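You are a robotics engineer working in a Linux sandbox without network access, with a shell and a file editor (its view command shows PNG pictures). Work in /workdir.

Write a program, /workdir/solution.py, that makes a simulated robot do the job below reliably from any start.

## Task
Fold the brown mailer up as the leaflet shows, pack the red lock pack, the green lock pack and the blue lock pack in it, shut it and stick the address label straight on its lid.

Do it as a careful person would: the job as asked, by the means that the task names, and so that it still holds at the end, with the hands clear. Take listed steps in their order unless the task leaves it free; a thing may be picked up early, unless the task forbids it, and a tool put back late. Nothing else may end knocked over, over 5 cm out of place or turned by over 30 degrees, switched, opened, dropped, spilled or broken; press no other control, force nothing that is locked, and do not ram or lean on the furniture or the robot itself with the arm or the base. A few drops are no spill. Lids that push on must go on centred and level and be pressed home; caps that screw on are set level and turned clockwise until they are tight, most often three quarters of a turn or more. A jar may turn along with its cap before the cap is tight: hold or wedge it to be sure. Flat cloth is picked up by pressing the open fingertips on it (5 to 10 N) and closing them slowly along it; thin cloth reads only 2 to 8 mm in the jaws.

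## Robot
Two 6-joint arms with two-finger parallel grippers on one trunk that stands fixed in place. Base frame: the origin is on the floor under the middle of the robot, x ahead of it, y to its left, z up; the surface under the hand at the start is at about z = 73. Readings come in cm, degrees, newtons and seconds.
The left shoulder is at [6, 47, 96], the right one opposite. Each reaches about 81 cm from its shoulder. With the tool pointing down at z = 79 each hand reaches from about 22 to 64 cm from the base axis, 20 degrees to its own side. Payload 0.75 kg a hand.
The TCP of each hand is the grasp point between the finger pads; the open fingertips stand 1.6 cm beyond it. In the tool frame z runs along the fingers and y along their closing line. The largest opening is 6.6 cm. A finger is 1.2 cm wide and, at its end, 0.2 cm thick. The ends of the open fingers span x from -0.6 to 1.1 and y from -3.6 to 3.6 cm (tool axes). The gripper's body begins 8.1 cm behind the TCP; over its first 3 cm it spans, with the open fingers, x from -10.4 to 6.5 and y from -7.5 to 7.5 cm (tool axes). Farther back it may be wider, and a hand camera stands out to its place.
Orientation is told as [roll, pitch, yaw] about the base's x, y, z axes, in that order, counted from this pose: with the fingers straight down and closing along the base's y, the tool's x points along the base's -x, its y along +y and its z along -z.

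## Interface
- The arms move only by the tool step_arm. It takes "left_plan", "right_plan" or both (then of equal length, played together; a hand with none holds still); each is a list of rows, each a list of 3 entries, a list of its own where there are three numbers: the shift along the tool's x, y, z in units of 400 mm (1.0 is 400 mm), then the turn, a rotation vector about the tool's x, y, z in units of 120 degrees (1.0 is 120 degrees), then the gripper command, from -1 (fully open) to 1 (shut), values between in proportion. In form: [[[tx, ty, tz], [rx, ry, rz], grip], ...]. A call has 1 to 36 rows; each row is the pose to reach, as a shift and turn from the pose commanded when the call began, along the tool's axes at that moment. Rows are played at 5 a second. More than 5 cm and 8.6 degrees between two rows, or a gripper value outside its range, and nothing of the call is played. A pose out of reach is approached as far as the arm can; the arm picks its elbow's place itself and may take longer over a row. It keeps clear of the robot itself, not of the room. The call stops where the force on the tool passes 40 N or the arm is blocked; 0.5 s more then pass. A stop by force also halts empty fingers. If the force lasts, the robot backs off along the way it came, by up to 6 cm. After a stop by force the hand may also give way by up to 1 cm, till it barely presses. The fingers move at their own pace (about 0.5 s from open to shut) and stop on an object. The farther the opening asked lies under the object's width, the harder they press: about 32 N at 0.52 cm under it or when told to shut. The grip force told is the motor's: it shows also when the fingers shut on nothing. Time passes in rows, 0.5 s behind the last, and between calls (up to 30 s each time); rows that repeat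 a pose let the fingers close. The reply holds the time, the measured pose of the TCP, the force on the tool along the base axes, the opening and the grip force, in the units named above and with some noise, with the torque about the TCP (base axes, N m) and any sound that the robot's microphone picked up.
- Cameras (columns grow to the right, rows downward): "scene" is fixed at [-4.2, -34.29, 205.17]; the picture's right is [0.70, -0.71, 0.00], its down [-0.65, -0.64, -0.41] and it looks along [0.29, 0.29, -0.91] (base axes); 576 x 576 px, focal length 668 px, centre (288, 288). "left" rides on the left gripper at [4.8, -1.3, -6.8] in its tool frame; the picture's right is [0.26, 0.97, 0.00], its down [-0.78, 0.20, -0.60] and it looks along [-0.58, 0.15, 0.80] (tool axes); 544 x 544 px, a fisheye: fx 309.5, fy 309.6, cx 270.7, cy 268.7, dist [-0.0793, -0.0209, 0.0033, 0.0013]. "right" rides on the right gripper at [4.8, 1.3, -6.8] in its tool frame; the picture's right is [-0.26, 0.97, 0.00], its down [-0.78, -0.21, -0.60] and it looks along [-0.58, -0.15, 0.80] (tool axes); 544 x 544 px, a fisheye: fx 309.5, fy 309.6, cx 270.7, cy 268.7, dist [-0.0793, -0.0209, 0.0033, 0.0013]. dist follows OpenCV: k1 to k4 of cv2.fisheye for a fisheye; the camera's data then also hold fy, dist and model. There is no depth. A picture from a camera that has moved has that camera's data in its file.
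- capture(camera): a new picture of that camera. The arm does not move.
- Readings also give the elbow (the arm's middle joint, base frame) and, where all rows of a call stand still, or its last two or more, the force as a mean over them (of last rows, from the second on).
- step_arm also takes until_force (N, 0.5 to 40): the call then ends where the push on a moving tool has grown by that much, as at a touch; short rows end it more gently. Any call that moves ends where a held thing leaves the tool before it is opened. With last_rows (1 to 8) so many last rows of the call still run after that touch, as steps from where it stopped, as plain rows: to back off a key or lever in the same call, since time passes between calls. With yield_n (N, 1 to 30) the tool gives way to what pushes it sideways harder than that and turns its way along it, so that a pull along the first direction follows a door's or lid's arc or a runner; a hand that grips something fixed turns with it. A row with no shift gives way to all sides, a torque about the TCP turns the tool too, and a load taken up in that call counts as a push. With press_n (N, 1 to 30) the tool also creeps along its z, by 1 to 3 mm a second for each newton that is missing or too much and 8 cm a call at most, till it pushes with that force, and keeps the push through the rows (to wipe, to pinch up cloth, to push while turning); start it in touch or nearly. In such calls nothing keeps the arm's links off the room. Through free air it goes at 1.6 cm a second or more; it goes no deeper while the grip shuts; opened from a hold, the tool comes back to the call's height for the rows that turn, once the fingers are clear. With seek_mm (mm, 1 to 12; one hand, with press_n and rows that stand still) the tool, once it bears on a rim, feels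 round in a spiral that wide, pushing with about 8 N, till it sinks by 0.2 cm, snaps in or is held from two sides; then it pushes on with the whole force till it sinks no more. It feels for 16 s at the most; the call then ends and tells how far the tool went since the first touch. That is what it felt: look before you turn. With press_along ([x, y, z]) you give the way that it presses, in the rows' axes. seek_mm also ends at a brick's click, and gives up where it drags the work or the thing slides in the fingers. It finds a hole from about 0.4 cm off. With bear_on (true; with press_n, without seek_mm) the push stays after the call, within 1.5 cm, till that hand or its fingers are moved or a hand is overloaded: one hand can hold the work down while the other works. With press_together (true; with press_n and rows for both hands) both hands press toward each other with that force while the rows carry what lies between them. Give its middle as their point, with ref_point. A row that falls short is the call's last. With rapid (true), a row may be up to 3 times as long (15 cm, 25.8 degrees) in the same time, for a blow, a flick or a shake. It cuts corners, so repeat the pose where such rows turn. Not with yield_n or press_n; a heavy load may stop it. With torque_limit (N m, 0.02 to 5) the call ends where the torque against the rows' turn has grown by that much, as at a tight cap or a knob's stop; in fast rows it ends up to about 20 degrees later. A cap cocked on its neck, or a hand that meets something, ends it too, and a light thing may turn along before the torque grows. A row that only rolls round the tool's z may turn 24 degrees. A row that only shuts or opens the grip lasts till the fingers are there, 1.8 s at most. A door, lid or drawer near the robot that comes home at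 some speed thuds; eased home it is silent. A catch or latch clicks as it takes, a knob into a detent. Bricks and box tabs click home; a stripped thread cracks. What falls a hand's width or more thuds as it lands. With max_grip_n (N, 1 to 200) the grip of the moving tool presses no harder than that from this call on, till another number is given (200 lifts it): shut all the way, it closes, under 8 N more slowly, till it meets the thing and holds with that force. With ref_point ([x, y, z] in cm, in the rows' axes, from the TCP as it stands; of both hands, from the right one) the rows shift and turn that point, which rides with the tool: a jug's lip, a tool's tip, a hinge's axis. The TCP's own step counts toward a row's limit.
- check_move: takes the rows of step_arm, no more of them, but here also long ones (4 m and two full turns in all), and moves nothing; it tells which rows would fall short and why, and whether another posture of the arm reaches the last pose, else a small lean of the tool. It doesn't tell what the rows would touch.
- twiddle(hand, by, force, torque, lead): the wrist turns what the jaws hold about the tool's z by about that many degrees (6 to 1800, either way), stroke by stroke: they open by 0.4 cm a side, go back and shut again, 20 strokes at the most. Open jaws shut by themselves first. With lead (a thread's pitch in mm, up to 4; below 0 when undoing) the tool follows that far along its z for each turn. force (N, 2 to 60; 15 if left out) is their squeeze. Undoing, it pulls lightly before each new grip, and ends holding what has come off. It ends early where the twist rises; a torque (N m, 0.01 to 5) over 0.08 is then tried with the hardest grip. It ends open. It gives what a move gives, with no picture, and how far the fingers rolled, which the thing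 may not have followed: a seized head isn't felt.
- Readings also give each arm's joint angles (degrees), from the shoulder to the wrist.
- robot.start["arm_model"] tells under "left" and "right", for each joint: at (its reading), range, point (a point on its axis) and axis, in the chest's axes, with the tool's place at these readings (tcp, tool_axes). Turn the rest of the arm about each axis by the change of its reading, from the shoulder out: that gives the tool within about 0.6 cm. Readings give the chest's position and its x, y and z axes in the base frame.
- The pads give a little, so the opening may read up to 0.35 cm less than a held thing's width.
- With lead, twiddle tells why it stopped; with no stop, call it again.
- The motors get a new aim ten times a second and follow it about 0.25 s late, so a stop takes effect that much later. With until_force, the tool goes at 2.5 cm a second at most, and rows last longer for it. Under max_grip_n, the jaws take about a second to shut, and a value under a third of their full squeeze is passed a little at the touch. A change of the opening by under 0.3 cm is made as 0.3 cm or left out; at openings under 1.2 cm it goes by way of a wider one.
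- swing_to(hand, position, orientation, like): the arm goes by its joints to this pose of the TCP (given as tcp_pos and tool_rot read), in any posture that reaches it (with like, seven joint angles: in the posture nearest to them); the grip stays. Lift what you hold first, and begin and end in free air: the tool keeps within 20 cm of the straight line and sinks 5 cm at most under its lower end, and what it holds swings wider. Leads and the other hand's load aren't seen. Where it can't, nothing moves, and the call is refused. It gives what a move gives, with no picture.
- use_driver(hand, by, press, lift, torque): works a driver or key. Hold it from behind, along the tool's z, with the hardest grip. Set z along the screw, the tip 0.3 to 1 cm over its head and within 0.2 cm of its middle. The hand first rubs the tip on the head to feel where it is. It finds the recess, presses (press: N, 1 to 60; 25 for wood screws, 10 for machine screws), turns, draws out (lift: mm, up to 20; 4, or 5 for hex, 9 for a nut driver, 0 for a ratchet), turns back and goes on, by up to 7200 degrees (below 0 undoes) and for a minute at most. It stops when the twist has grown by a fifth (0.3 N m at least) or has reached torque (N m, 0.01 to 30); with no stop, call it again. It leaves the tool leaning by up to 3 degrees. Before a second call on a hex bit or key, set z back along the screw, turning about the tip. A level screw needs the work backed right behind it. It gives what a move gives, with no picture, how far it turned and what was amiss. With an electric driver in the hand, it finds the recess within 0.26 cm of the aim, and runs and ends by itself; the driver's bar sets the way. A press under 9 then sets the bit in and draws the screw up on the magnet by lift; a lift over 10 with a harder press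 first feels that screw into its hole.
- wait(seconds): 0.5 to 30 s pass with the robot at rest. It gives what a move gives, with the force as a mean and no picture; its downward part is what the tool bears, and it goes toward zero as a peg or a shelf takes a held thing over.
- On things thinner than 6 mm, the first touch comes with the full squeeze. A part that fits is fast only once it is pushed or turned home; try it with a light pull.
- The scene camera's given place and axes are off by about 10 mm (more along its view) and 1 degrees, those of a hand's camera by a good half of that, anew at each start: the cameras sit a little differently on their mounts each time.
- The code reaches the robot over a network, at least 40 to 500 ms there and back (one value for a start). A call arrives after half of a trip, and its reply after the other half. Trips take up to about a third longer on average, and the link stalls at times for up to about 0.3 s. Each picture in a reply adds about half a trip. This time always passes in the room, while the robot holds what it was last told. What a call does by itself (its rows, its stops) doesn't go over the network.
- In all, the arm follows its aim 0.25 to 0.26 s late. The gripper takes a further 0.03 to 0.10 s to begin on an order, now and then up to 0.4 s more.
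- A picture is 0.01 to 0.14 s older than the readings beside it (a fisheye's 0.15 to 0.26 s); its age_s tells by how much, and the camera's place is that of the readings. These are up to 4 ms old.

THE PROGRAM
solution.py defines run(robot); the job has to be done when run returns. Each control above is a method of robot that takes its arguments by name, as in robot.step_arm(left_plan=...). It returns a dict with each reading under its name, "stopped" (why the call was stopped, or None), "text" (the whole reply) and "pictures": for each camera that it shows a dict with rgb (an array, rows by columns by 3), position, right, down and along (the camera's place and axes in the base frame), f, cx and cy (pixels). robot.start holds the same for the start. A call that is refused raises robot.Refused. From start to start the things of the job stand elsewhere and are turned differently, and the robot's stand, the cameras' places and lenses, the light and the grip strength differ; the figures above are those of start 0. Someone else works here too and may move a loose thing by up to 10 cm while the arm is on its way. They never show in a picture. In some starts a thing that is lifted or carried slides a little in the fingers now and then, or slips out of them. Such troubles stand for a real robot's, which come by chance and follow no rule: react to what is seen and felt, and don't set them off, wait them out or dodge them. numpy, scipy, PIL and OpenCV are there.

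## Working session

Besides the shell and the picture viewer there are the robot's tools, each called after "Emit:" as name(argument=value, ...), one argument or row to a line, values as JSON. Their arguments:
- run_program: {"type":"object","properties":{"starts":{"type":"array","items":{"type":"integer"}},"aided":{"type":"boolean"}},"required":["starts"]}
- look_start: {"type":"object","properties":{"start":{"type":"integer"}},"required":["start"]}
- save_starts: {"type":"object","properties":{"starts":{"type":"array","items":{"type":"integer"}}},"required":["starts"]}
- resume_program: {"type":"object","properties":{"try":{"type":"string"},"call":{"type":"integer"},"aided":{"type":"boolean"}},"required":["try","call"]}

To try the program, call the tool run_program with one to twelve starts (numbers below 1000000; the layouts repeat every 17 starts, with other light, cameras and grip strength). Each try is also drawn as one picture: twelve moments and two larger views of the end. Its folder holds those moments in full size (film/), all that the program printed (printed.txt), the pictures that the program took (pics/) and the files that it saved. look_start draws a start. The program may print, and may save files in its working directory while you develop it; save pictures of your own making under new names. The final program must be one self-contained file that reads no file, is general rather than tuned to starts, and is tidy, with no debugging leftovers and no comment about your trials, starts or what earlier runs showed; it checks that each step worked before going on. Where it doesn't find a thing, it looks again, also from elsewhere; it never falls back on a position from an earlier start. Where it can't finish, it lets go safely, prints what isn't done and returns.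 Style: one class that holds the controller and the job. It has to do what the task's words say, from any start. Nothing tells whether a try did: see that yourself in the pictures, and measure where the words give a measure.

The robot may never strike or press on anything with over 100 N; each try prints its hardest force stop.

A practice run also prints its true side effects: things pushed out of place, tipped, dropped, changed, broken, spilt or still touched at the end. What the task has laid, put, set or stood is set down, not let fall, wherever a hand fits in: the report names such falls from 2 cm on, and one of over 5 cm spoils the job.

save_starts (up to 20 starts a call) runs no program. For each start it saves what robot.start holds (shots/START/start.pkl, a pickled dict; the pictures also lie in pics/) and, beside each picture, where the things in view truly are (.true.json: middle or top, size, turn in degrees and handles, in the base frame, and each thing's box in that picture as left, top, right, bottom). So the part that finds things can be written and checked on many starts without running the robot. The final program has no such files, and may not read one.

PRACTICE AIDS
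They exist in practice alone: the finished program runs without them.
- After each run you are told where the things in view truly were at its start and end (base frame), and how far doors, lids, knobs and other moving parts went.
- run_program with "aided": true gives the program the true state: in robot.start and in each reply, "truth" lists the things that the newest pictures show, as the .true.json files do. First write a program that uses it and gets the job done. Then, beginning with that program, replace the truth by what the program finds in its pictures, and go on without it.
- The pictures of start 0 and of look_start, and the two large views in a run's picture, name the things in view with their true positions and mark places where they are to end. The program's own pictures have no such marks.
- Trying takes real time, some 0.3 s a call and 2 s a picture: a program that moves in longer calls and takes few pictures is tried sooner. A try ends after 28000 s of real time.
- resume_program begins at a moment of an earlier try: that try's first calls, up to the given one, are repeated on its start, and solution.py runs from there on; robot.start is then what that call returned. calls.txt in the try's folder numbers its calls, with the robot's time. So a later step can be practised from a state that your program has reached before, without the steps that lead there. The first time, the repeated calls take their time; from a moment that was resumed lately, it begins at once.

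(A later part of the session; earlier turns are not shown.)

View /workdir/tmp/leaf.png

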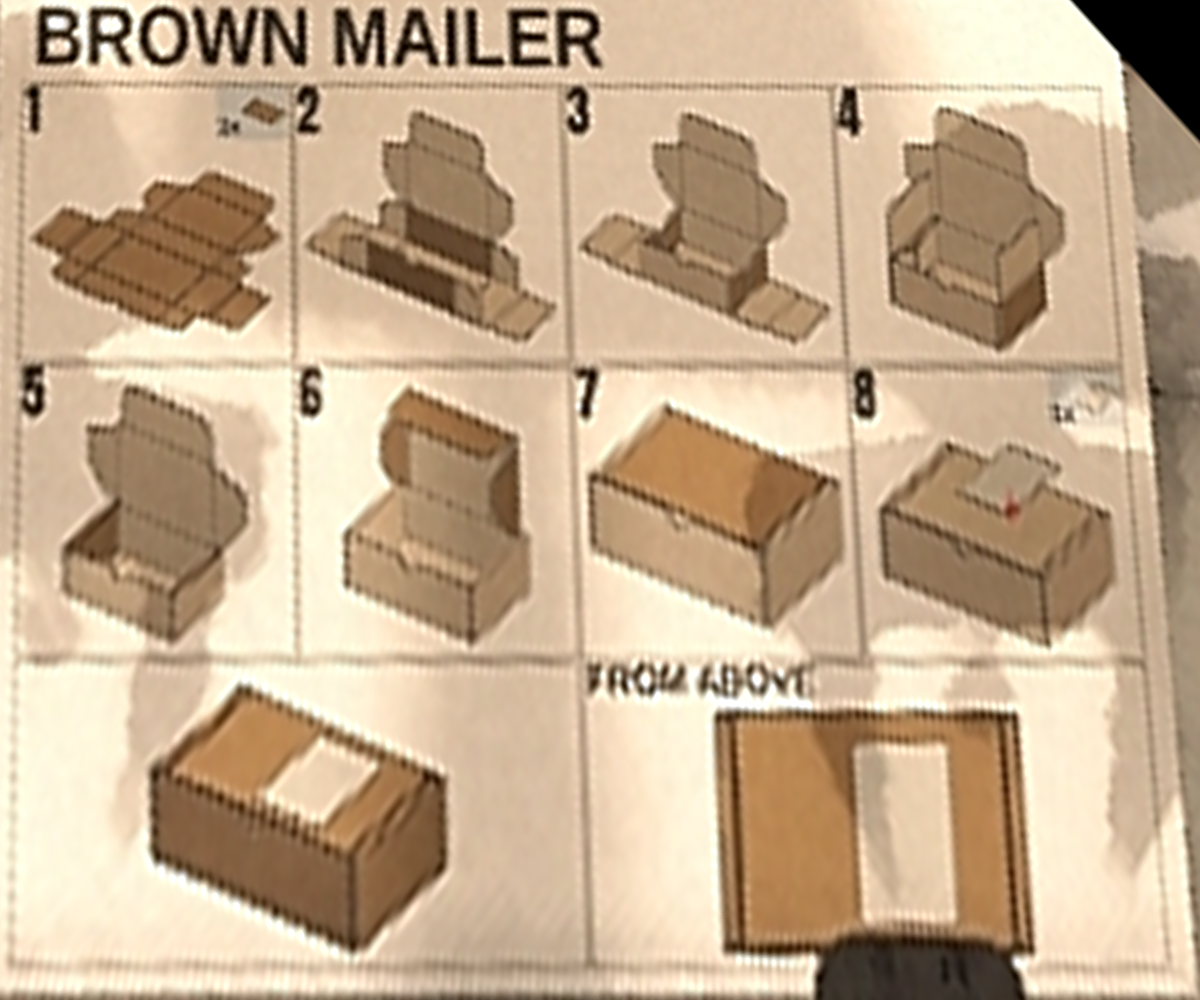

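View /workdir/tmp/hands.png

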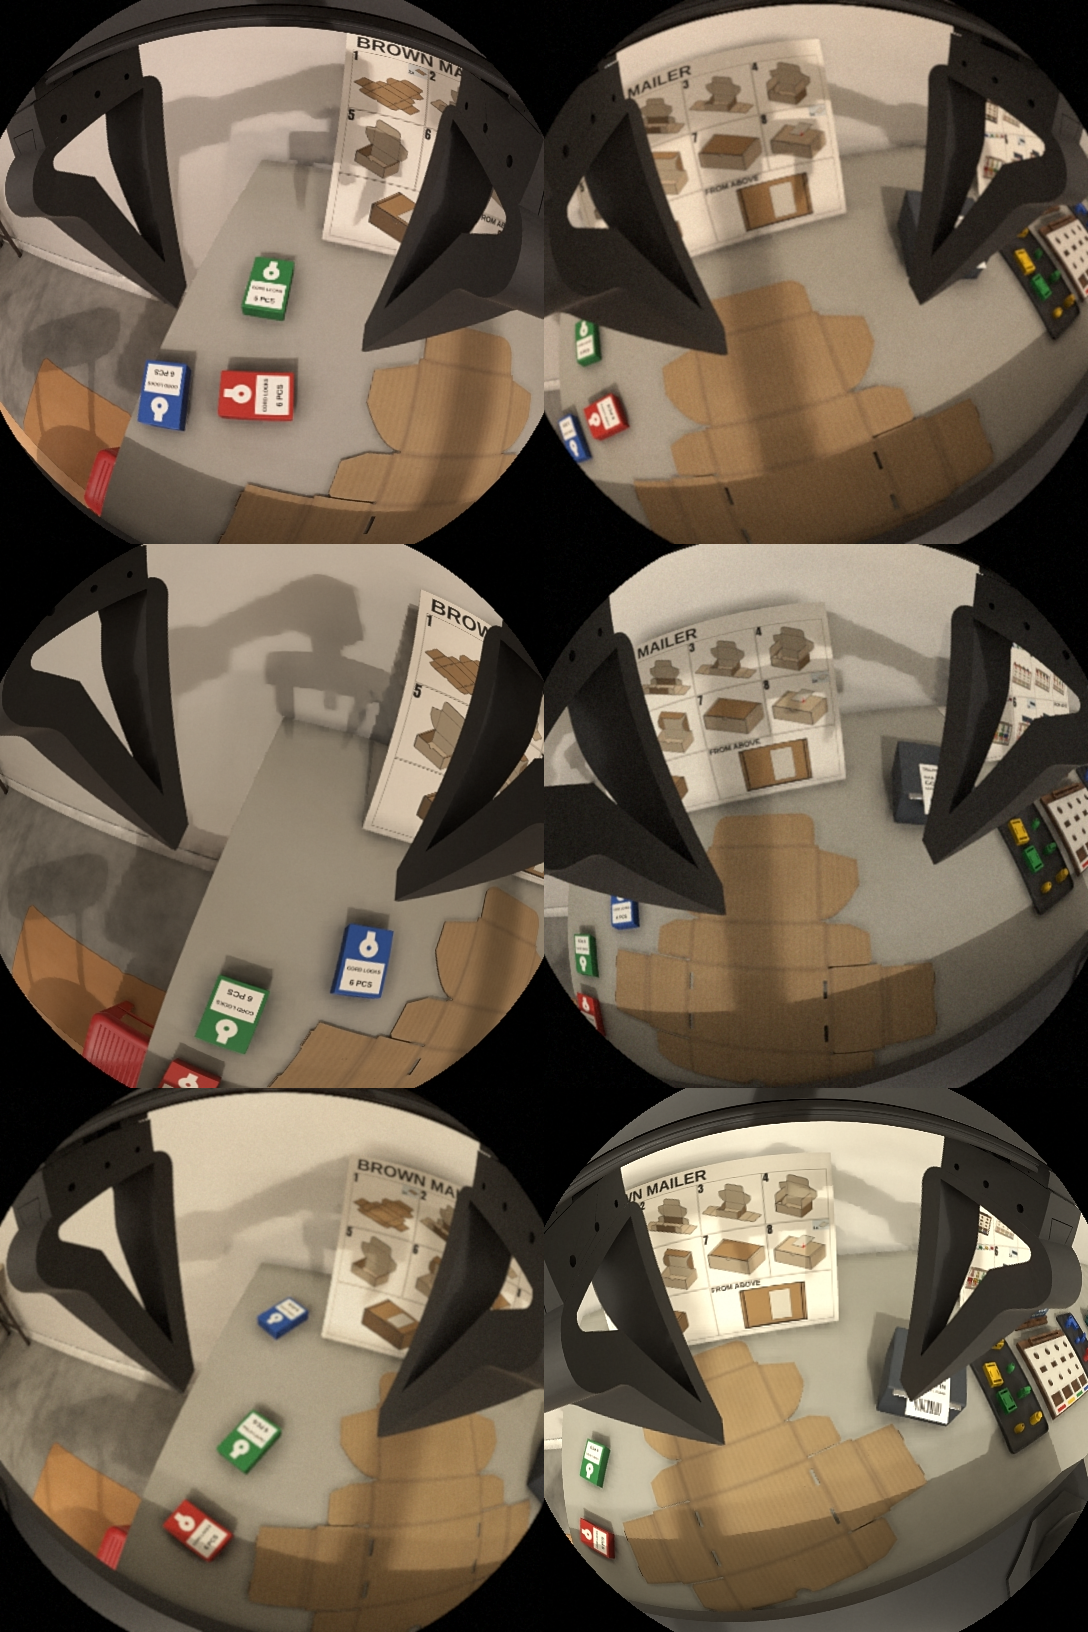

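```bash
cd /workdir && cat > solution.py <<'EOF'
import numpy as np, time, os, pickle
from scipy.spatial.transform import Rotation as Rot
R0=np.diag([-1.,1,-1])
def rpy(r): return Rot.from_euler('xyz',r,degrees=True).as_matrix()@R0
def run(robot):
    print(os.getcwd(), os.listdir('.'))
    print([a for a in dir(robot) if not a.startswith('_')])
    s=robot.start
    print(s.keys())
    cmd={h:(np.array(s[h+'_tcp_pos']),rpy(s[h+'_tool_rot'])) for h in('left','right')}
    def go(h,p,r,g=-1):
        p0,Ra=cmd[h]; p=np.array(p,float); Rb=rpy(r)
        d=Ra.T@(p-p0); w=Rot.from_matrix(Ra.T@Rb).as_rotvec(degrees=True)
        n=int(max(2,np.ceil(np.linalg.norm(d)/3),np.ceil(np.linalg.norm(w)/7)))
        rows=[[list(d*k/n/40),list(w*k/n/120),g] for k in range(1,n+1)]
        t=time.time()
        o=robot.step_arm(**{h+'_plan':rows+[rows[-1]]})
        print('GO',h,p,r,'real',time.time()-t,list(o['pictures']) if 'pictures' in o else None); print(o['text'])
        cmd[h]=(p,Rb)
        return o
    o=go('left',[35,30,106],[0,0,0])
    print(o.keys())
    o=go('right',[42,-5,100],[0,0,0])
    t=time.time();o=robot.capture(camera='right');print(time.time()-t,o['text'],o.keys())
    o=go('right',[50,-10,92],[0,-10,0])
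    o=robot.capture(camera='right')
    o=go('right',[50,3,92],[0,-10,0])
    o=robot.capture(camera='right')
    o=go('right',[36,-6,98],[0,30,0])
    o=robot.capture(camera='right')
    o=go('right',[30,-6,88],[0,20,0])
    o=robot.capture(camera='right')
    o=robot.capture(camera='scene')
    print(o.get('truth'))
    o=robot.check_move(right_plan=[[[0.2,0,0.1],[0,0,0],-1],[[0.4,0,0.1],[0,0,0],-1]])
    print(o)
EOF
python3 -c "import mujoco" ; python3 -c "import torch"; python3 -c "import matplotlib"; python3 -c "import numba"; python3 -c "import sklearn"; which gcc g++ cc
```

```text
Traceback (most recent call last):
  File "<string>", line 1, in <module>
    import torch
ModuleNotFoundError: No module named 'torch'
Traceback (most recent call last):
  File "<string>", line 1, in <module>
    import matplotlib
ModuleNotFoundError: No module named 'matplotlib'
Traceback (most recent call last):
  File "<string>", line 1, in <module>
    import numba
ModuleNotFoundError: No module named 'numba'
Traceback (most recent call last):
  File "<string>", line 1, in <module>
    import sklearn
ModuleNotFoundError: No module named 'sklearn'
which: no gcc in (/usr/local/sbin:/usr/local/bin:/usr/sbin:/usr/bin:/sbin:/bin)
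which: no g++ in (/usr/local/sbin:/usr/local/bin:/usr/sbin:/usr/bin:/sbin:/bin)
which: no cc in (/usr/local/sbin:/usr/local/bin:/usr/sbin:/usr/bin:/sbin:/bin)
```

Emit:
run_program(
  starts=[4],
  aided=true,
)

```text
start 4: the program ran to its end; ended at 14 s after 13 calls; force stops 0; side effects: none; picture: runs/002_start4/film.png
truly, at the start (base frame, cm): brown mailer middle [28.7, -3.6, 73.1], turned -103.0 degrees; red lock pack middle [26.3, 26.7, 74.0], turned -96.0 degrees; brown mailer inside top [29.1, -3.6, 73.3], turned -103.0 degrees; green lock pack middle [37.5, 25.1, 74.0], turned 89.0 degrees; blue lock pack middle [45.9, 14.7, 74.0], turned -88.0 degrees; address label middle [49.5, -35.0, 80.5], turned -111.0 degrees; brown mailer left inner wall middle [33.1, 15.4, 73.1], turned to 0.0 degrees (shut 90.0, open 0.0); brown mailer left wall top middle [32.3, 12.0, 73.1], turned to 0.0 degrees (shut 90.0, open 0.0); brown mailer left back ear middle [40.0, 5.7, 73.1], turned to 0.0 degrees (shut 90.0, open 0.0); brown mailer left outer wall middle [31.5, 8.6, 73.1], turned to -0.0 degrees (shut 90.0, open 0.0); brown mailer right back ear middle [34.7, -16.9, 73.1], turned to 0.0 degrees (shut 90.0, open 0.0); brown mailer left lid wing middle [48.6, 2.6, 73.1], turned to 0.0 degrees (shut 90.0, open 0.0); brown mailer right outer wall middle [25.8, -15.7, 73.1], turned to -0.0 degrees (shut 90.0, open 0.0); brown mailer right wall top middle [25.0, -19.1, 73.1], turned to 0.0 degrees (shut 90.0, open 0.0); brown mailer back wall middle [37.5, -5.6, 73.1], turned to -0.0 degrees (shut 90.0, open 0.0); brown mailer right inner wall middle [24.3, -22.5, 73.1], turned to 0.0 degrees (shut 90.0, open 0.0)
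truly, at the end (base frame, cm): brown mailer middle [28.7, -3.6, 73.1], turned -103.0 degrees; red lock pack middle [26.3, 26.7, 74.0], turned -96.0 degrees; brown mailer inside top [29.1, -3.6, 73.3], turned -103.0 degrees; green lock pack middle [37.5, 25.1, 74.0], turned 89.0 degrees; blue lock pack middle [45.9, 14.7, 74.0], turned -88.0 degrees; address label middle [49.5, -35.0, 80.5], turned -111.0 degrees; brown mailer right outer wall middle [25.8, -15.7, 73.1], turned to -0.0 degrees (shut 90.0, open 0.0); brown mailer right back ear middle [34.7, -16.9, 73.1], turned to 0.0 degrees (shut 90.0, open 0.0); brown mailer right wall top middle [25.0, -19.1, 73.1], turned to 0.0 degrees (shut 90.0, open 0.0); brown mailer right inner wall middle [24.3, -22.5, 73.1], turned to 0.0 degrees (shut 90.0, open 0.0); brown mailer back wall middle [37.5, -5.6, 73.1], turned to -0.0 degrees (shut 90.0, open 0.0); brown mailer right front ear middle [17.4, -12.8, 73.1], turned to -0.0 degrees (shut 90.0, open 0.0); brown mailer front wall middle [19.9, -1.5, 73.1], turned to 0.0 degrees (shut 90.0, open 0.0); brown mailer right lid wing middle [43.8, -17.9, 73.1], turned to 0.0 degrees (shut 90.0, open 0.0); brown mailer lid middle [46.2, -7.6, 73.1], turned to -0.0 degrees (shut 90.0, open 0.0); brown mailer left back ear middle [40.0, 5.7, 73.1], turned to 0.0 degrees (shut 90.0, open 0.0)
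truly, parts that move: brown mailer left inner wall turns from 90 (shut) to 0 (open) degrees: 0 at the start, 0 to 0 on the way, 0 at the end; brown mailer left wall top turns from 90 (shut) to 0 (open) degrees: 0 at the start, 0 to 0 on the way, 0 at the end; brown mailer left back ear turns from 90 (shut) to 0 (open) degrees: 0 at the start, 0 to 0 on the way, 0 at the end; brown mailer left outer wall turns from 90 (shut) to 0 (open) degrees: -0 at the start, -0 to -0 on the way, -0 at the end; brown mailer right back ear turns from 90 (shut) to 0 (open) degrees: 0 at the start, 0 to 0 on the way, 0 at the end; brown mailer left lid wing turns from 90 (shut) to 0 (open) degrees: 0 at the start, 0 to 0 on the way, 0 at the end; brown mailer right outer wall turns from 90 (shut) to 0 (open) degrees: -0 at the start, -0 to -0 on the way, -0 at the end; brown mailer right wall top turns from 90 (shut) to 0 (open) degrees: 0 at the start, 0 to 0 on the way, 0 at the end
', 'top': [29.1, -3.6, 73.3], 'size': [14.2, 9.1], 'yaw': -103.0}, {'name': 'green lock pack', 'centre': [37.5, 25.1, 74.0], 'size': [4.8, 7.2, 2.0], 'yaw': 89.0, 'tilt': 0, 'foot_top_z': [73.0, 75.0]}, {'name': 'blue lock pack', 'centre': [45.9, 14.7, 74.0], 'size': [4.8, 7.2, 2.0], 'yaw': -88.0, 'tilt': 0, 'foot_top_z': [73.0, 75.0]}, {'name': 'address label', 'centre': [49.5, -35.0, 80.5], 'size': [6.0, 9.0, 0.0], 'yaw': -111.0, 'tilt': 0, 'foot_top_z': [80.4, 80.6]}, {'name': 'brown mailer right outer wall', 'centre': [25.8, -15.7, 73.1], 'moves': 'turns', 'axis': [-0.97, 0.23, 0.0], 'pivot': [26.6, -12.6, 73.1], 'now': -0.0, 'shut_open': [90.0, 0.0]}, {'name': 'brown mailer right back ear', 'centre': [34.7, -16.9, 73.1], 'handles': [[33.9, -18.8, 73.1]], 'moves': 'turns', 'axis': [-0.97, 0.23, 0.0], 'pivot':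 [35.5, -14.4, 73.1], 'now': 0.0, 'shut_open': [90.0, 0.0]}, {'name': 'brown mailer right wall top', 'centre': [25.0, -19.1, 73.1], 'moves': 'turns', 'axis': [-0.97, 0.23, 0.0], 'pivot': [25.1, -18.8, 73.1], 'now': 0.0, 'shut_open': [90.0, 0.0]}, {'name': 'brown mailer right inner wall', 'centre': [24.3, -22.5, 73.1], 'handles': [[23.7, -24.7, 73.1]], 'moves': 'turns', 'axis': [-0.97, 0.23, 0.0], 'pivot': [25.0, -19.4, 73.1], 'now': 0.0, 'shut_open': [90.0, 0.0]}, {'name': 'brown mailer back wall', 'centre': [37.5, -5.6, 73.1], 'moves': 'turns', 'axis': [-0.23, -0.97, 0.0], 'pivot': [34.4, -4.9, 73.1], 'now': -0.0, 'shut_open': [90.0, 0.0]}, {'name': 'brown mailer right front ear', 'centre': [17.4, -12.8, 73.1], 'handles': [[17.3, -14.9, 73.1]], 'moves': 'turns', 'axis': [-0.97, 0.23, 0.0], 'pivot': [17.7, -10.2, 73.1], 'now': -0.0, 'shut_open': [90.0, 0.0]}, {'name': 'brown mailer front wall', 'centre': [19.9, -1.5, 73.1], 'moves': 'turns', 'axis': [0.23, 0.97, 0.0], 'pivot': [22.9, -2.2, 73.1], 'now': 0.0, 'shut_open': [90.0, 0.0]}, {'name': 'brown mailer right lid wing', 'centre': [43.8, -17.9, 73.1], 'handles': [[44.5, -20.4, 73.1]], 'moves': 'turns', 'axis': [-0.97, 0.23, 0.0], 'pivot': [44.1, -15.6, 73.1], 'now': 0.0, 'shut_open': [90.0, 0.0]}, {'name': 'brown mailer lid', 'centre': [46.2, -7.6, 73.1], 'moves': 'turns', 'axis': [-0.23, -0.97, 0.0], 'pivot': [40.6, -6.3, 73.1], 'now': -0.0, 'shut_open': [90.0, 0.0]}, {'name': 'brown mailer left back ear', 'centre': [40.0, 5.7, 73.1], 'handles': [[40.1, 7.8, 73.1]], 'moves': 'turns', 'axis': [0.97, -0.23, 0.0], 'pivot': [39.6, 3.1, 73.1], 'now': 0.0, 'shut_open': [90.0, 0.0]}], 'pictures': {}}
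```

View /workdir/runs/002_start4/film.png

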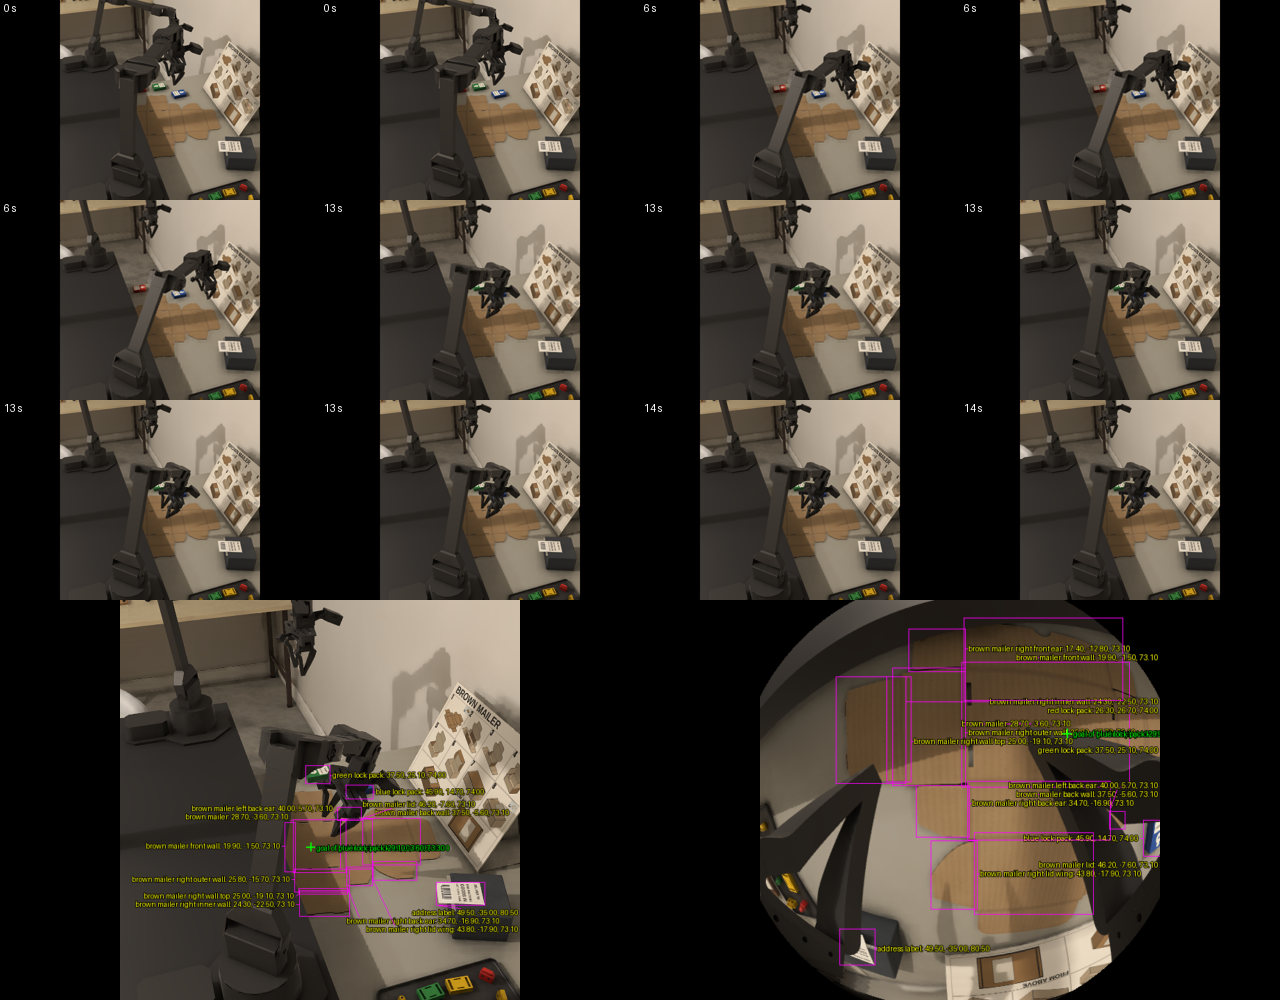

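```bash
cd /workdir && mkdir -p lib && cat > lib/cam.py <<'EOF'
import numpy as np, cv2, json
from PIL import Image
def load(path):
    c=json.load(open(path.replace('.png','.json')))
    for k in ('position','right','down','along'): c[k]=np.array(c[k],float)
    c['rgb']=np.array(Image.open(path).convert('RGB'))
    return c
def Rcam(c): return np.stack([c['right'],c['down'],c['along']],1)
def proj_cam(c,Q):
    Q=np.asarray(Q,float)
    if c.get('model')=='fisheye':
        r=np.hypot(Q[...,0],Q[...,1])+1e-12; th=np.arctan2(r,Q[...,2]); k=c['dist']; t2=th*th
        d=th*(1+t2*(k[0]+t2*(k[1]+t2*(k[2]+t2*k[3]))))
        d=np.where(th>1.45,10,d)
        return np.stack([c['cx']+c['f']*d*Q[...,0]/r,c['cy']+c['fy']*d*Q[...,1]/r],-1)
    return np.stack([c['cx']+c['f']*Q[...,0]/Q[...,2],c['cy']+c['f']*Q[...,1]/Q[...,2]],-1)
def proj(c,P): return proj_cam(c,(np.asarray(P,float)-c['position'])@Rcam(c))
def plane(c,o,u,v,nu,nv,interp=cv2.INTER_CUBIC):
    J,I=np.meshgrid(np.arange(nu),np.arange(nv))
    P=np.asarray(o,float)+J[...,None]*np.asarray(u,float)+I[...,None]*np.asarray(v,float)
    m=proj(c,P).astype(np.float32)
    return cv2.remap(c['rgb'],m[...,0],m[...,1],interp)
def top(c,z=73.3,x=(5,70),y=(-45,40),s=12):
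    return plane(c,[x[1],y[1],z],[0,-1/s,0],[-1/s,0,0],int((y[1]-y[0])*s),int((x[1]-x[0])*s))
EOF
python3 -c "
import sys; sys.path.insert(0,'lib')
from cam import *
ims=[load(f'runs/002_start4/pics/{n}_right.png')['rgb'][::-1,::-1] for n in ['006','008','010','013']]
im=np.vstack([np.hstack(ims[:2]),np.hstack(ims[2:])])
Image.fromarray(cv2.resize(im,None,fx=1.5,fy=1.5,interpolation=cv2.INTER_CUBIC)).save('tmp/a.png')
Image.fromarray(top(load('runs/002_start4/pics/010_right.png'),x=(5,62),y=(-35,25),s=20)).save('tmp/b.png')
"
```

```text
(no output)
```

View /workdir/tmp/a.png

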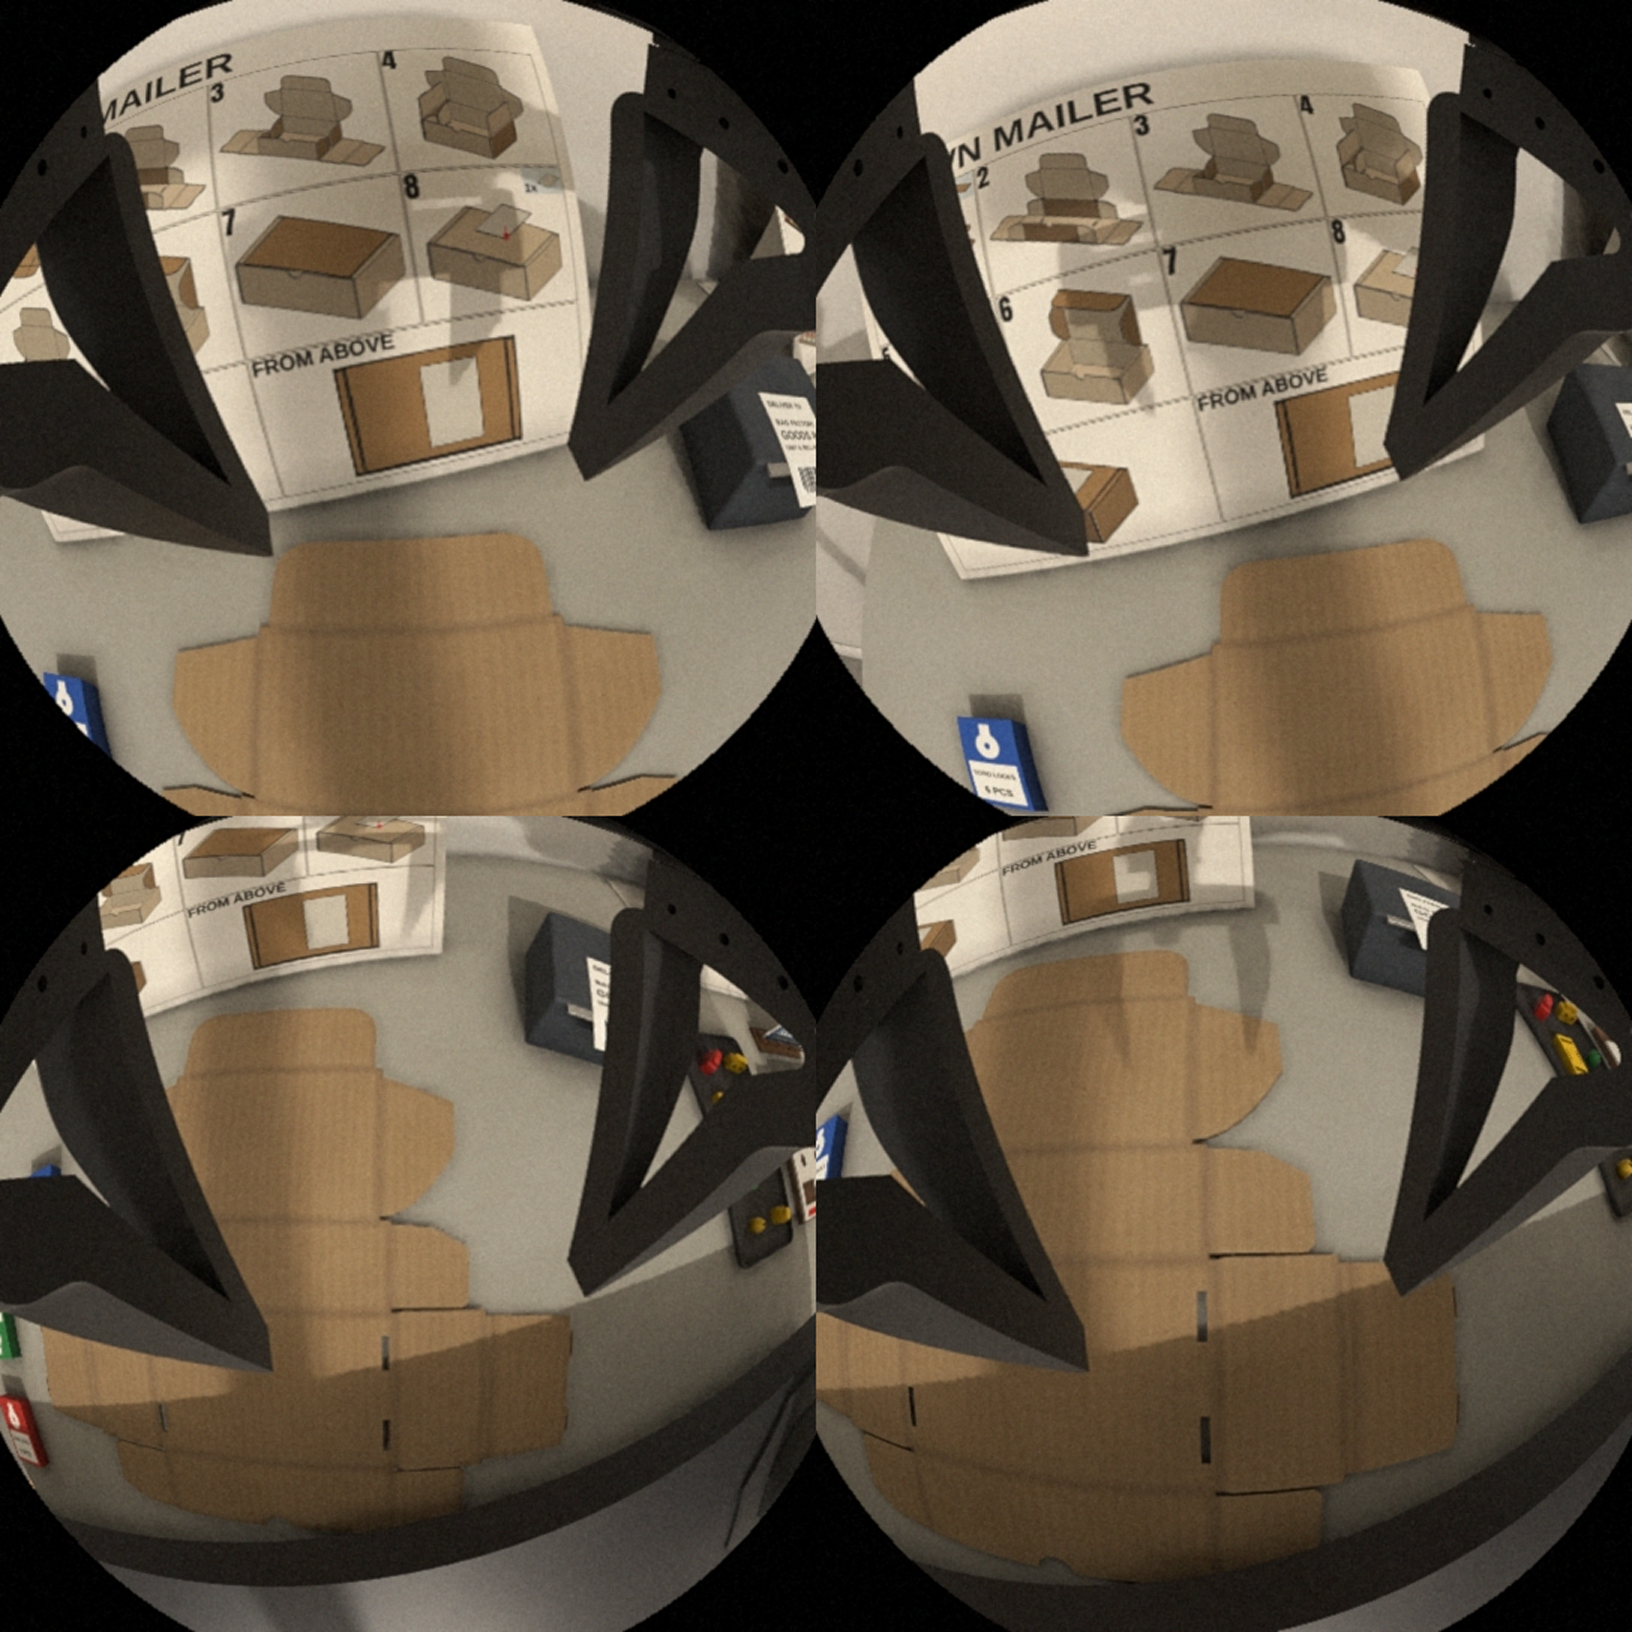

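View /workdir/tmp/b.png

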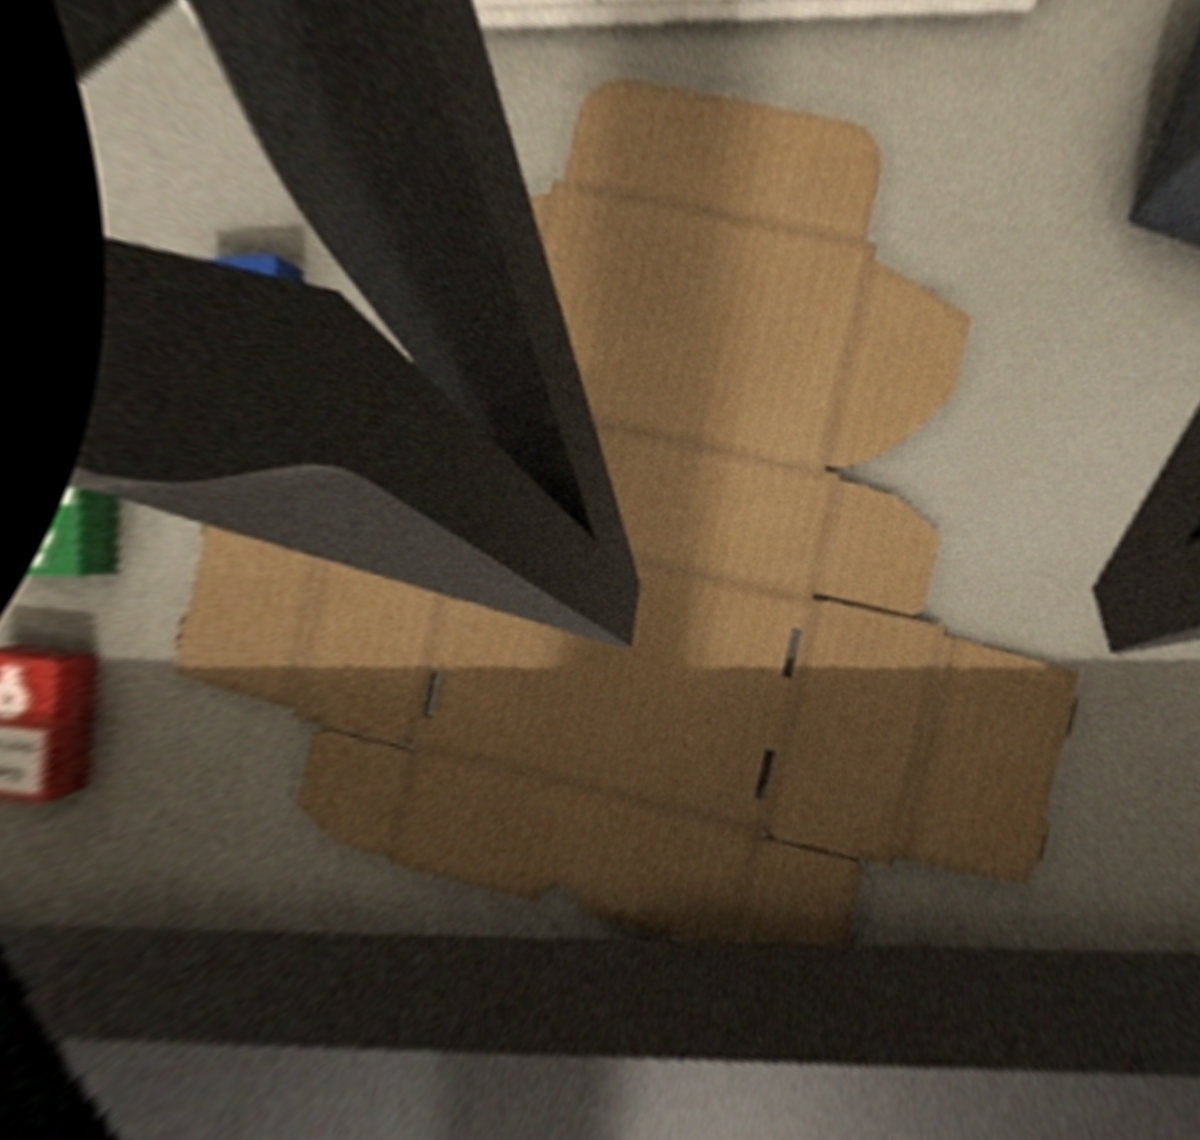

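```bash
cd /workdir && python3 -c "
import json,glob,numpy as np,collections,pickle
acc=collections.defaultdict(list)
for s in range(17):
    T={}
    for f in glob.glob(f'shots/{s}/pics/*.true.json'):
        for t in json.load(open(f))['things']: T[t['name']]=t
    b=T['brown mailer']; a=np.radians(b['yaw']+90); R=np.array([[np.cos(a),-np.sin(a)],[np.sin(a),np.cos(a)]]); c=np.array(b['centre'][:2])
    for n,t in T.items():
        if 'pivot' in t:
            f=lambda p:(np.array(p[:2])-c)@R
            acc[n].append(np.r_[f(t['pivot']),f(t['centre']),f(t['handles'][0]) if 'handles' in t else [0,0]])
        if 'top' in t: acc[n].append(np.r_[(np.array(t['top'][:2])-c)@R])
    d=pickle.load(open(f'shots/{s}/start.pkl','rb'))
    print(s,d['left_tcp_pos'],d['right_tcp_pos'],d['arm_model']['left']['point'][1],d['arm_model']['right']['point'][1],d['chest position'],d['pictures']['scene']['position'],d['pictures']['right']['f'],d['pictures']['right']['cx'],d['pictures']['right']['dist'])
for n,v in sorted(acc.items()): print(n,len(v),np.mean(v,0).round(2))
"
```

```text
0 [32.35, 14.19, 106.3] [32.38, -13.95, 100.9] [6.0, 47.0, 0.0] [6.0, -47.0, 0.0] [-0.01, 0.01, 96.01] [ -4.2  -34.29 205.17] 309.5 270.7 [-0.0793 -0.0209  0.0033  0.0013]
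1 [42.58, 23.47, 97.21] [28.16, -5.94, 93.88] [6.0, 47.0, 0.0] [6.0, -47.0, 0.0] [-0.01, -0.01, 96.01] [ -8.68  36.38 160.56] 309.5 270.7 [-0.0793 -0.0209  0.0033  0.0013]
2 [38.15, 16.8, 96.5] [33.98, -9.31, 100.62] [6.0, 47.0, 0.0] [6.0, -47.0, 0.0] [-0.01, -0.0, 96.0] [ 22.77 -74.36 135.55] 309.5 270.7 [-0.0793 -0.0209  0.0033  0.0013]
3 [34.57, 6.57, 102.9] [40.26, -20.78, 96.49] [6.0, 47.0, 0.0] [6.0, -47.0, 0.0] [-0.01, 0.0, 96.02] [ 17.34 -85.34 138.2 ] 309.5 270.7 [-0.0793 -0.0209  0.0033  0.0013]
4 [44.67, 24.01, 96.53] [32.44, -13.93, 104.34] [6.0, 47.0, 0.0] [6.0, -47.0, 0.0] [-0.01, -0.01, 95.99] [   1.06 -100.75  162.4 ] 309.5 270.7 [-0.0793 -0.0209  0.0033  0.0013]
5 [38.86, 25.03, 103.61] [34.55, -6.98, 96.32] [6.0, 47.0, 0.0] [6.0, -47.0, 0.0] [0.01, 0.0, 96.0] [ 20.95 -73.15 136.92] 309.5 270.7 [-0.0793 -0.0209  0.0033  0.0013]
6 [35.95, 21.15, 96.75] [33.33, -11.45, 99.42] [6.0, 47.0, 0.0] [6.0, -47.0, 0.0] [0.0, -0.0, 96.0] [ 13.85 -76.98 138.68] 309.5 270.7 [-0.0793 -0.0209  0.0033  0.0013]
7 [33.13, 12.16, 101.51] [37.15, -18.96, 97.84] [6.0, 47.0, 0.0] [6.0, -47.0, 0.0] [0.01, 0.01, 96.01] [ 21.17 -16.81 174.57] 309.5 270.7 [-0.0793 -0.0209  0.0033  0.0013]
8 [26.49, 11.56, 106.71] [27.69, -8.11, 105.04] [6.0, 47.0, 0.0] [6.0, -47.0, 0.0] [-0.02, -0.0, 96.0] [ -4.59 130.83 177.66] 309.5 270.7 [-0.0793 -0.0209  0.0033  0.0013]
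9 [36.73, 19.79, 98.29] [34.14, -8.74, 102.73] [6.0, 47.0, 0.0] [6.0, -47.0, 0.0] [-0.0, 0.0, 96.0] [ 13.07 -69.74 143.19] 309.5 270.7 [-0.0793 -0.0209  0.0033  0.0013]
10 [34.12, 8.76, 103.46] [31.0, -17.05, 106.05] [6.0, 47.0, 0.0] [6.0, -47.0, 0.0] [0.02, -0.0, 96.02] [  7.2  -78.98 144.03] 309.5 270.7 [-0.0793 -0.0209  0.0033  0.0013]
11 [40.62, 40.98, 96.42] [28.73, -0.33, 99.45] [6.0, 47.0, 0.0] [6.0, -47.0, 0.0] [-0.0, -0.01, 96.0] [  0.36 -43.54 162.08] 309.5 270.7 [-0.0793 -0.0209  0.0033  0.0013]
12 [42.14, 22.22, 96.87] [28.1, -6.47, 104.58] [6.0, 47.0, 0.0] [6.0, -47.0, 0.0] [-0.02, 0.01, 96.01] [-41.29 -83.4  212.55] 309.5 270.7 [-0.0793 -0.0209  0.0033  0.0013]
13 [41.94, 26.63, 99.09] [32.26, -14.08, 104.95] [6.0, 47.0, 0.0] [6.0, -47.0, 0.0] [0.0, -0.02, 96.0] [  5.6   41.1  160.85] 309.5 270.7 [-0.0793 -0.0209  0.0033  0.0013]
14 [32.28, 14.41, 106.38] [30.71, -17.55, 106.42] [6.0, 47.0, 0.0] [6.0, -47.0, 0.0] [0.01, -0.01, 96.01] [ 17.25 -80.62 147.87] 309.5 270.7 [-0.0793 -0.0209  0.0033  0.0013]
15 [39.42, 13.33, 97.05] [31.08, -16.71, 106.36] [6.0, 47.0, 0.0] [6.0, -47.0, 0.0] [0.01, 0.01, 96.0] [  7.44 -74.37 143.59] 309.5 270.7 [-0.0793 -0.0209  0.0033  0.0013]
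16 [31.37, 16.25, 103.86] [37.45, -18.23, 99.64] [6.0, 47.0, 0.0] [6.0, -47.0, 0.0] [0.0, -0.0, 96.0] [  8.64 -76.87 132.33] 309.5 270.7 [-0.0793 -0.0209  0.0033  0.0013]
brown mailer back wall 16 [5.89 0.03 9.06 0.02 0.   0.  ]
brown mailer front wall 8 [-5.9   0.01 -9.02 -0.01  0.    0.  ]
brown mailer inside 17 [0.39 0.01]
brown mailer left back ear 12 [ 9.09  9.01  8.89 11.63  8.49 13.71]
brown mailer left front ear 2 [-9.18  8.97 -8.99 11.61 -8.61 13.72]
brown mailer left inner wall 11 [-1.000e-02  1.633e+01 -1.000e-02  1.942e+01 -1.000e-02  2.175e+01]
brown mailer left lid wing 11 [17.75  8.24 17.98 10.6  19.18 12.84]
brown mailer left outer wall 9 [-0.03  9.35 -0.02 12.49  0.    0.  ]
brown mailer left wall top 10 [-0.03 15.64 -0.04 15.98  0.    0.  ]
brown mailer lid 10 [12.19  0.03 17.94  0.06  0.    0.  ]
brown mailer right back ear 15 [  9.15  -8.96   8.94 -11.59   8.57 -13.67]
brown mailer right front ear 12 [ -9.11  -9.    -8.9  -11.63  -8.52 -13.7 ]
brown mailer right inner wall 10 [  0.04 -16.3    0.03 -19.41   0.04 -21.72]
brown mailer right lid wing 9 [ 17.8   -8.15  18.02 -10.47  19.26 -12.74]
brown mailer right outer wall 17 [-1.000e-02 -9.320e+00  1.000e-02 -1.249e+01  0.000e+00  0.000e+00]
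brown mailer right wall top 14 [  0.03 -15.64   0.03 -15.96   0.     0.  ]
brown mailer tuck flap 2 [ 2.369e+01 -3.000e-02  2.649e+01 -1.000e-02  2.849e+01  1.000e-02]
```

```bash
cd /workdir && cat > lib/base.py <<'EOF'
import numpy as np, time, pickle, json
from scipy.spatial.transform import Rotation as Rot
np.set_printoptions(precision=2,suppress=True,linewidth=200)
R0=np.diag([-1.,1,-1])
HANDS=('left','right')
def rpy(r): return Rot.from_euler('xyz',r,degrees=True).as_matrix()@R0
def to_rpy(R): return Rot.from_matrix(R@R0).as_euler('xyz',degrees=True)
def rv(v): return Rot.from_rotvec(np.asarray(v,float),degrees=True).as_matrix()
def logv(R): return Rot.from_matrix(R).as_rotvec(degrees=True)
def T(R=np.eye(3),p=(0,0,0)):
    M=np.eye(4); M[:3,:3]=R; M[:3,3]=p; return M
def inv(M): return T(M[:3,:3].T,-M[:3,:3].T@M[:3,3])
def pose(p,r): return T(rpy(r),p)
def tp(M,P): return np.asarray(P,float)@M[:3,:3].T+M[:3,3]
def unit(v): v=np.asarray(v,float); return v/np.linalg.norm(v)
def show(M): return f'{M[:3,3].round(2)} {to_rpy(M[:3,:3]).round(1)}'
def lerp(A,B,t): return T(A[:3,:3]@rv(t*logv(A[:3,:3].T@B[:3,:3])),A[:3,3]+t*(B[:3,3]-A[:3,3]))
JI=[0,1,3,4,5,6]
class Kin:
    def __init__(s,m,chest=(0,0,96)):
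        s.q0=np.array(m['at'])[JI]; s.pt=np.array(m['point'])[JI]+chest; s.ax=np.array([unit(a) for a in np.array(m['axis'])[JI]])
        s.rng=np.array(m['range'])[JI]
        R=Rot.from_matrix(np.array(m['tool_axes']).T).as_matrix()
        s.M=T(R,np.array(m['tcp'])+chest)
        s.K=[np.array([[0,-a[2],a[1]],[a[2],0,-a[0]],[-a[1],a[0],0]]) for a in s.ax]
        s.K2=[k@k for k in s.K]
    def fk(s,q,full=False):
        R=np.eye(3); p=np.zeros(3); P=[];A=[]
        for i,d in enumerate(np.radians(np.asarray(q)-s.q0)):
            P.append(R@s.pt[i]+p); A.append(R@s.ax[i])
            E=np.eye(3)+np.sin(d)*s.K[i]+(1-np.cos(d))*s.K2[i]
            p=p+R@(s.pt[i]-E@s.pt[i]); R=R@E
        M=T(R,p)@s.M
        if not full: return M
        P=np.array(P);A=np.array(A)
        return M,np.vstack([np.cross(A,M[:3,3]-P).T,A.T]),P
    def ik(s,G,q,it=40):
        q=np.array(q,float)
        for _ in range(it):
            M,J,_p=s.fk(q,True)
            e=np.r_[G[:3,3]-M[:3,3],20*np.radians(logv(G[:3,:3]@M[:3,:3].T))]
            if np.linalg.norm(e)<0.01: break
            J=J*np.array([1,1,1,20,20,20])[:,None]
            d=np.degrees(np.linalg.solve(J.T@J+0.5*np.eye(6),J.T@e))
            q=np.clip(q+d*min(1,20/np.abs(d).max()),s.rng[:,0]+1,s.rng[:,1]-1)
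        return q,np.linalg.norm(e)
class Base:
    def __init__(s,robot):
        s.r=robot; s.o=robot.start; s.truth={}; s.log=[]; s.npic=0
        am=robot.start.get('arm_model') or pickle.load(open('/workdir/shots/0/start.pkl','rb'))['arm_model']
        s.kin={h:Kin(am[h]) for h in HANDS}
        s.cmd={h:s.meas(h) for h in HANDS}
        s.g={h:(-1. if s.o[h+'_width']>6.4 else 1. if s.o[h+'_width']<0.5 else 1-s.o[h+'_width']/3.3) for h in HANDS}
        s.note(robot.start)
    def note(s,o):
        for t in o.get('truth') or []: s.truth[t['name'].replace('brown mailer ','')]=t
    def meas(s,h): return pose(s.o[h+'_tcp_pos'],s.o[h+'_tool_rot'])
    def q(s,h): return np.array(s.o[h+'_joint angles'])[JI]
    def F(s,h): return np.array(s.o[h+'_contact_force'])
    def dense(s,A,way,step,turn):
        out=[]
        for B in way:
            n=max(1,int(np.ceil(max(np.linalg.norm(B[:3,3]-A[:3,3])/step,np.linalg.norm(logv(A[:3,:3].T@B[:3,:3]))/turn)-1e-6)))
            out+=[lerp(A,B,k/n) for k in range(1,n+1)]; A=B
        return out
    def move(s,left=None,right=None,step=3.,turn=7.,hold=0,grip={},v=True,**kw):
        ways={h:(w if isinstance(w,list) else [w]) for h,w in (('left',left),('right',right)) if w is not None}
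        rows={h:s.dense(s.cmd[h],w,step,turn) for h,w in ways.items()}
        n=max(map(len,rows.values()))+hold
        s.g.update(grip)
        for h in rows: rows[h]+=[rows[h][-1]]*(n-len(rows[h]))
        for a in range(0,n,36):
            plans={}
            for h in rows:
                I=inv(s.cmd[h])
                plans[h+'_plan']=[[((I@M)[:3,3]/40).tolist(),(logv((I@M)[:3,:3])/120).tolist(),float(s.g[h])] for M in rows[h][a:a+36]]
            s.o=s.r.step_arm(**plans,**kw)
            extra=[l for l in s.o['text'].split('\n') if not l.startswith(('clock','left_','right_','chest','left joints','right joints'))]
            bad=s.o['stopped'] or 'out of reach' in s.o['text']
            for h in rows: s.cmd[h]=s.meas(h) if bad else rows[h][min(n,a+36)-1]
            if v or bad:
                for h in rows: print(f"[{s.o['clock']}] {h[0]} cmd {show(rows[h][min(n,a+36)-1])} got {show(s.meas(h))} F {s.F(h)} w {s.o[h+'_width']}",s.o['stopped'] or '',*extra)
            if bad: return False
        return True
    def grip(s,h,g,n=3,**kw): return s.move(**{h:[s.cmd[h]]*n},grip={h:g},**kw)
    def snap(s,cam,tag=''):
        o=s.r.capture(camera=cam); s.note(o); p=o['pictures'][cam]
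        s.log.append(dict(cam=cam,tag=tag,pic=p,truth=o.get('truth'),o={k:v for k,v in s.o.items() if k not in('pictures','truth','arm_model','text')},cmd=dict(s.cmd)))
        return p
    def save(s): pickle.dump(s.log,open('log.pkl','wb'))
    def box(s):
        b=s.truth['brown mailer']; return T(rv([0,0,b['yaw']+90]),b['centre'][:2]+[73.0])
    def angles(s): print('   ',{k.replace('right ','R').replace('left ','L'):t['now'] for k,t in s.truth.items() if 'now' in t and abs(t['now'])>0.5},s.truth['brown mailer']['centre'],s.truth['brown mailer']['yaw'],s.truth['brown mailer']['tilt'])
EOF
cat > solution.py <<'EOF'
import sys; sys.path.insert(0,'/workdir/lib')
from base import *
def run(robot):
    b=Base(robot)
    for h,sg in (('right',-1),('left',1)):
        o='left' if h=='right' else 'right'
        b.move(**{o:pose([35,-35*sg,104],[0,0,0])})
        for p,r in [([36,6,100],[0,30,0]),([36,0,94],[0,30,0]),([42,4,92],[0,35,0]),([30,14,88],[0,25,0]),([28,-4,86],[0,0,0]),
                    ([28,12,86],[0,0,-60]),([32,14,84],[0,0,-90]),([36,4,88],[0,0,-130]),([32,12,86],[0,-20,-90]),([32,5,84],[0,-45,-90]),([30,8,86],[0,0,-45]),([28,8,88],[0,0,45]),([32,8,86],[30,0,0]),([32,18,95],[0,10,0])]:
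            p=[p[0],p[1]*sg,p[2]]; r=[-r[0]*sg,r[1],r[2]*sg]
            b.move(**{h:pose(p,r)},hold=2); b.snap(h,'cal')
    # gripper pictures: the right camera looks at the left gripper
    b.move(left=pose([36,12,92],[0,0,0]),right=pose([36,-16,94],[0,-30,90]),hold=2); b.snap('right','g'); b.snap('scene','g')
    b.move(left=pose([36,12,92],[0,0,90]),hold=2); b.snap('right','g'); b.snap('scene','g')
    b.grip('left',1); b.snap('right','g'); b.snap('left','shut')
    b.move(left=pose([36,12,92],[0,0,0]),hold=2); b.snap('right','g'); b.snap('scene','g')
    b.save()
EOF
```

```text
(no output)
```

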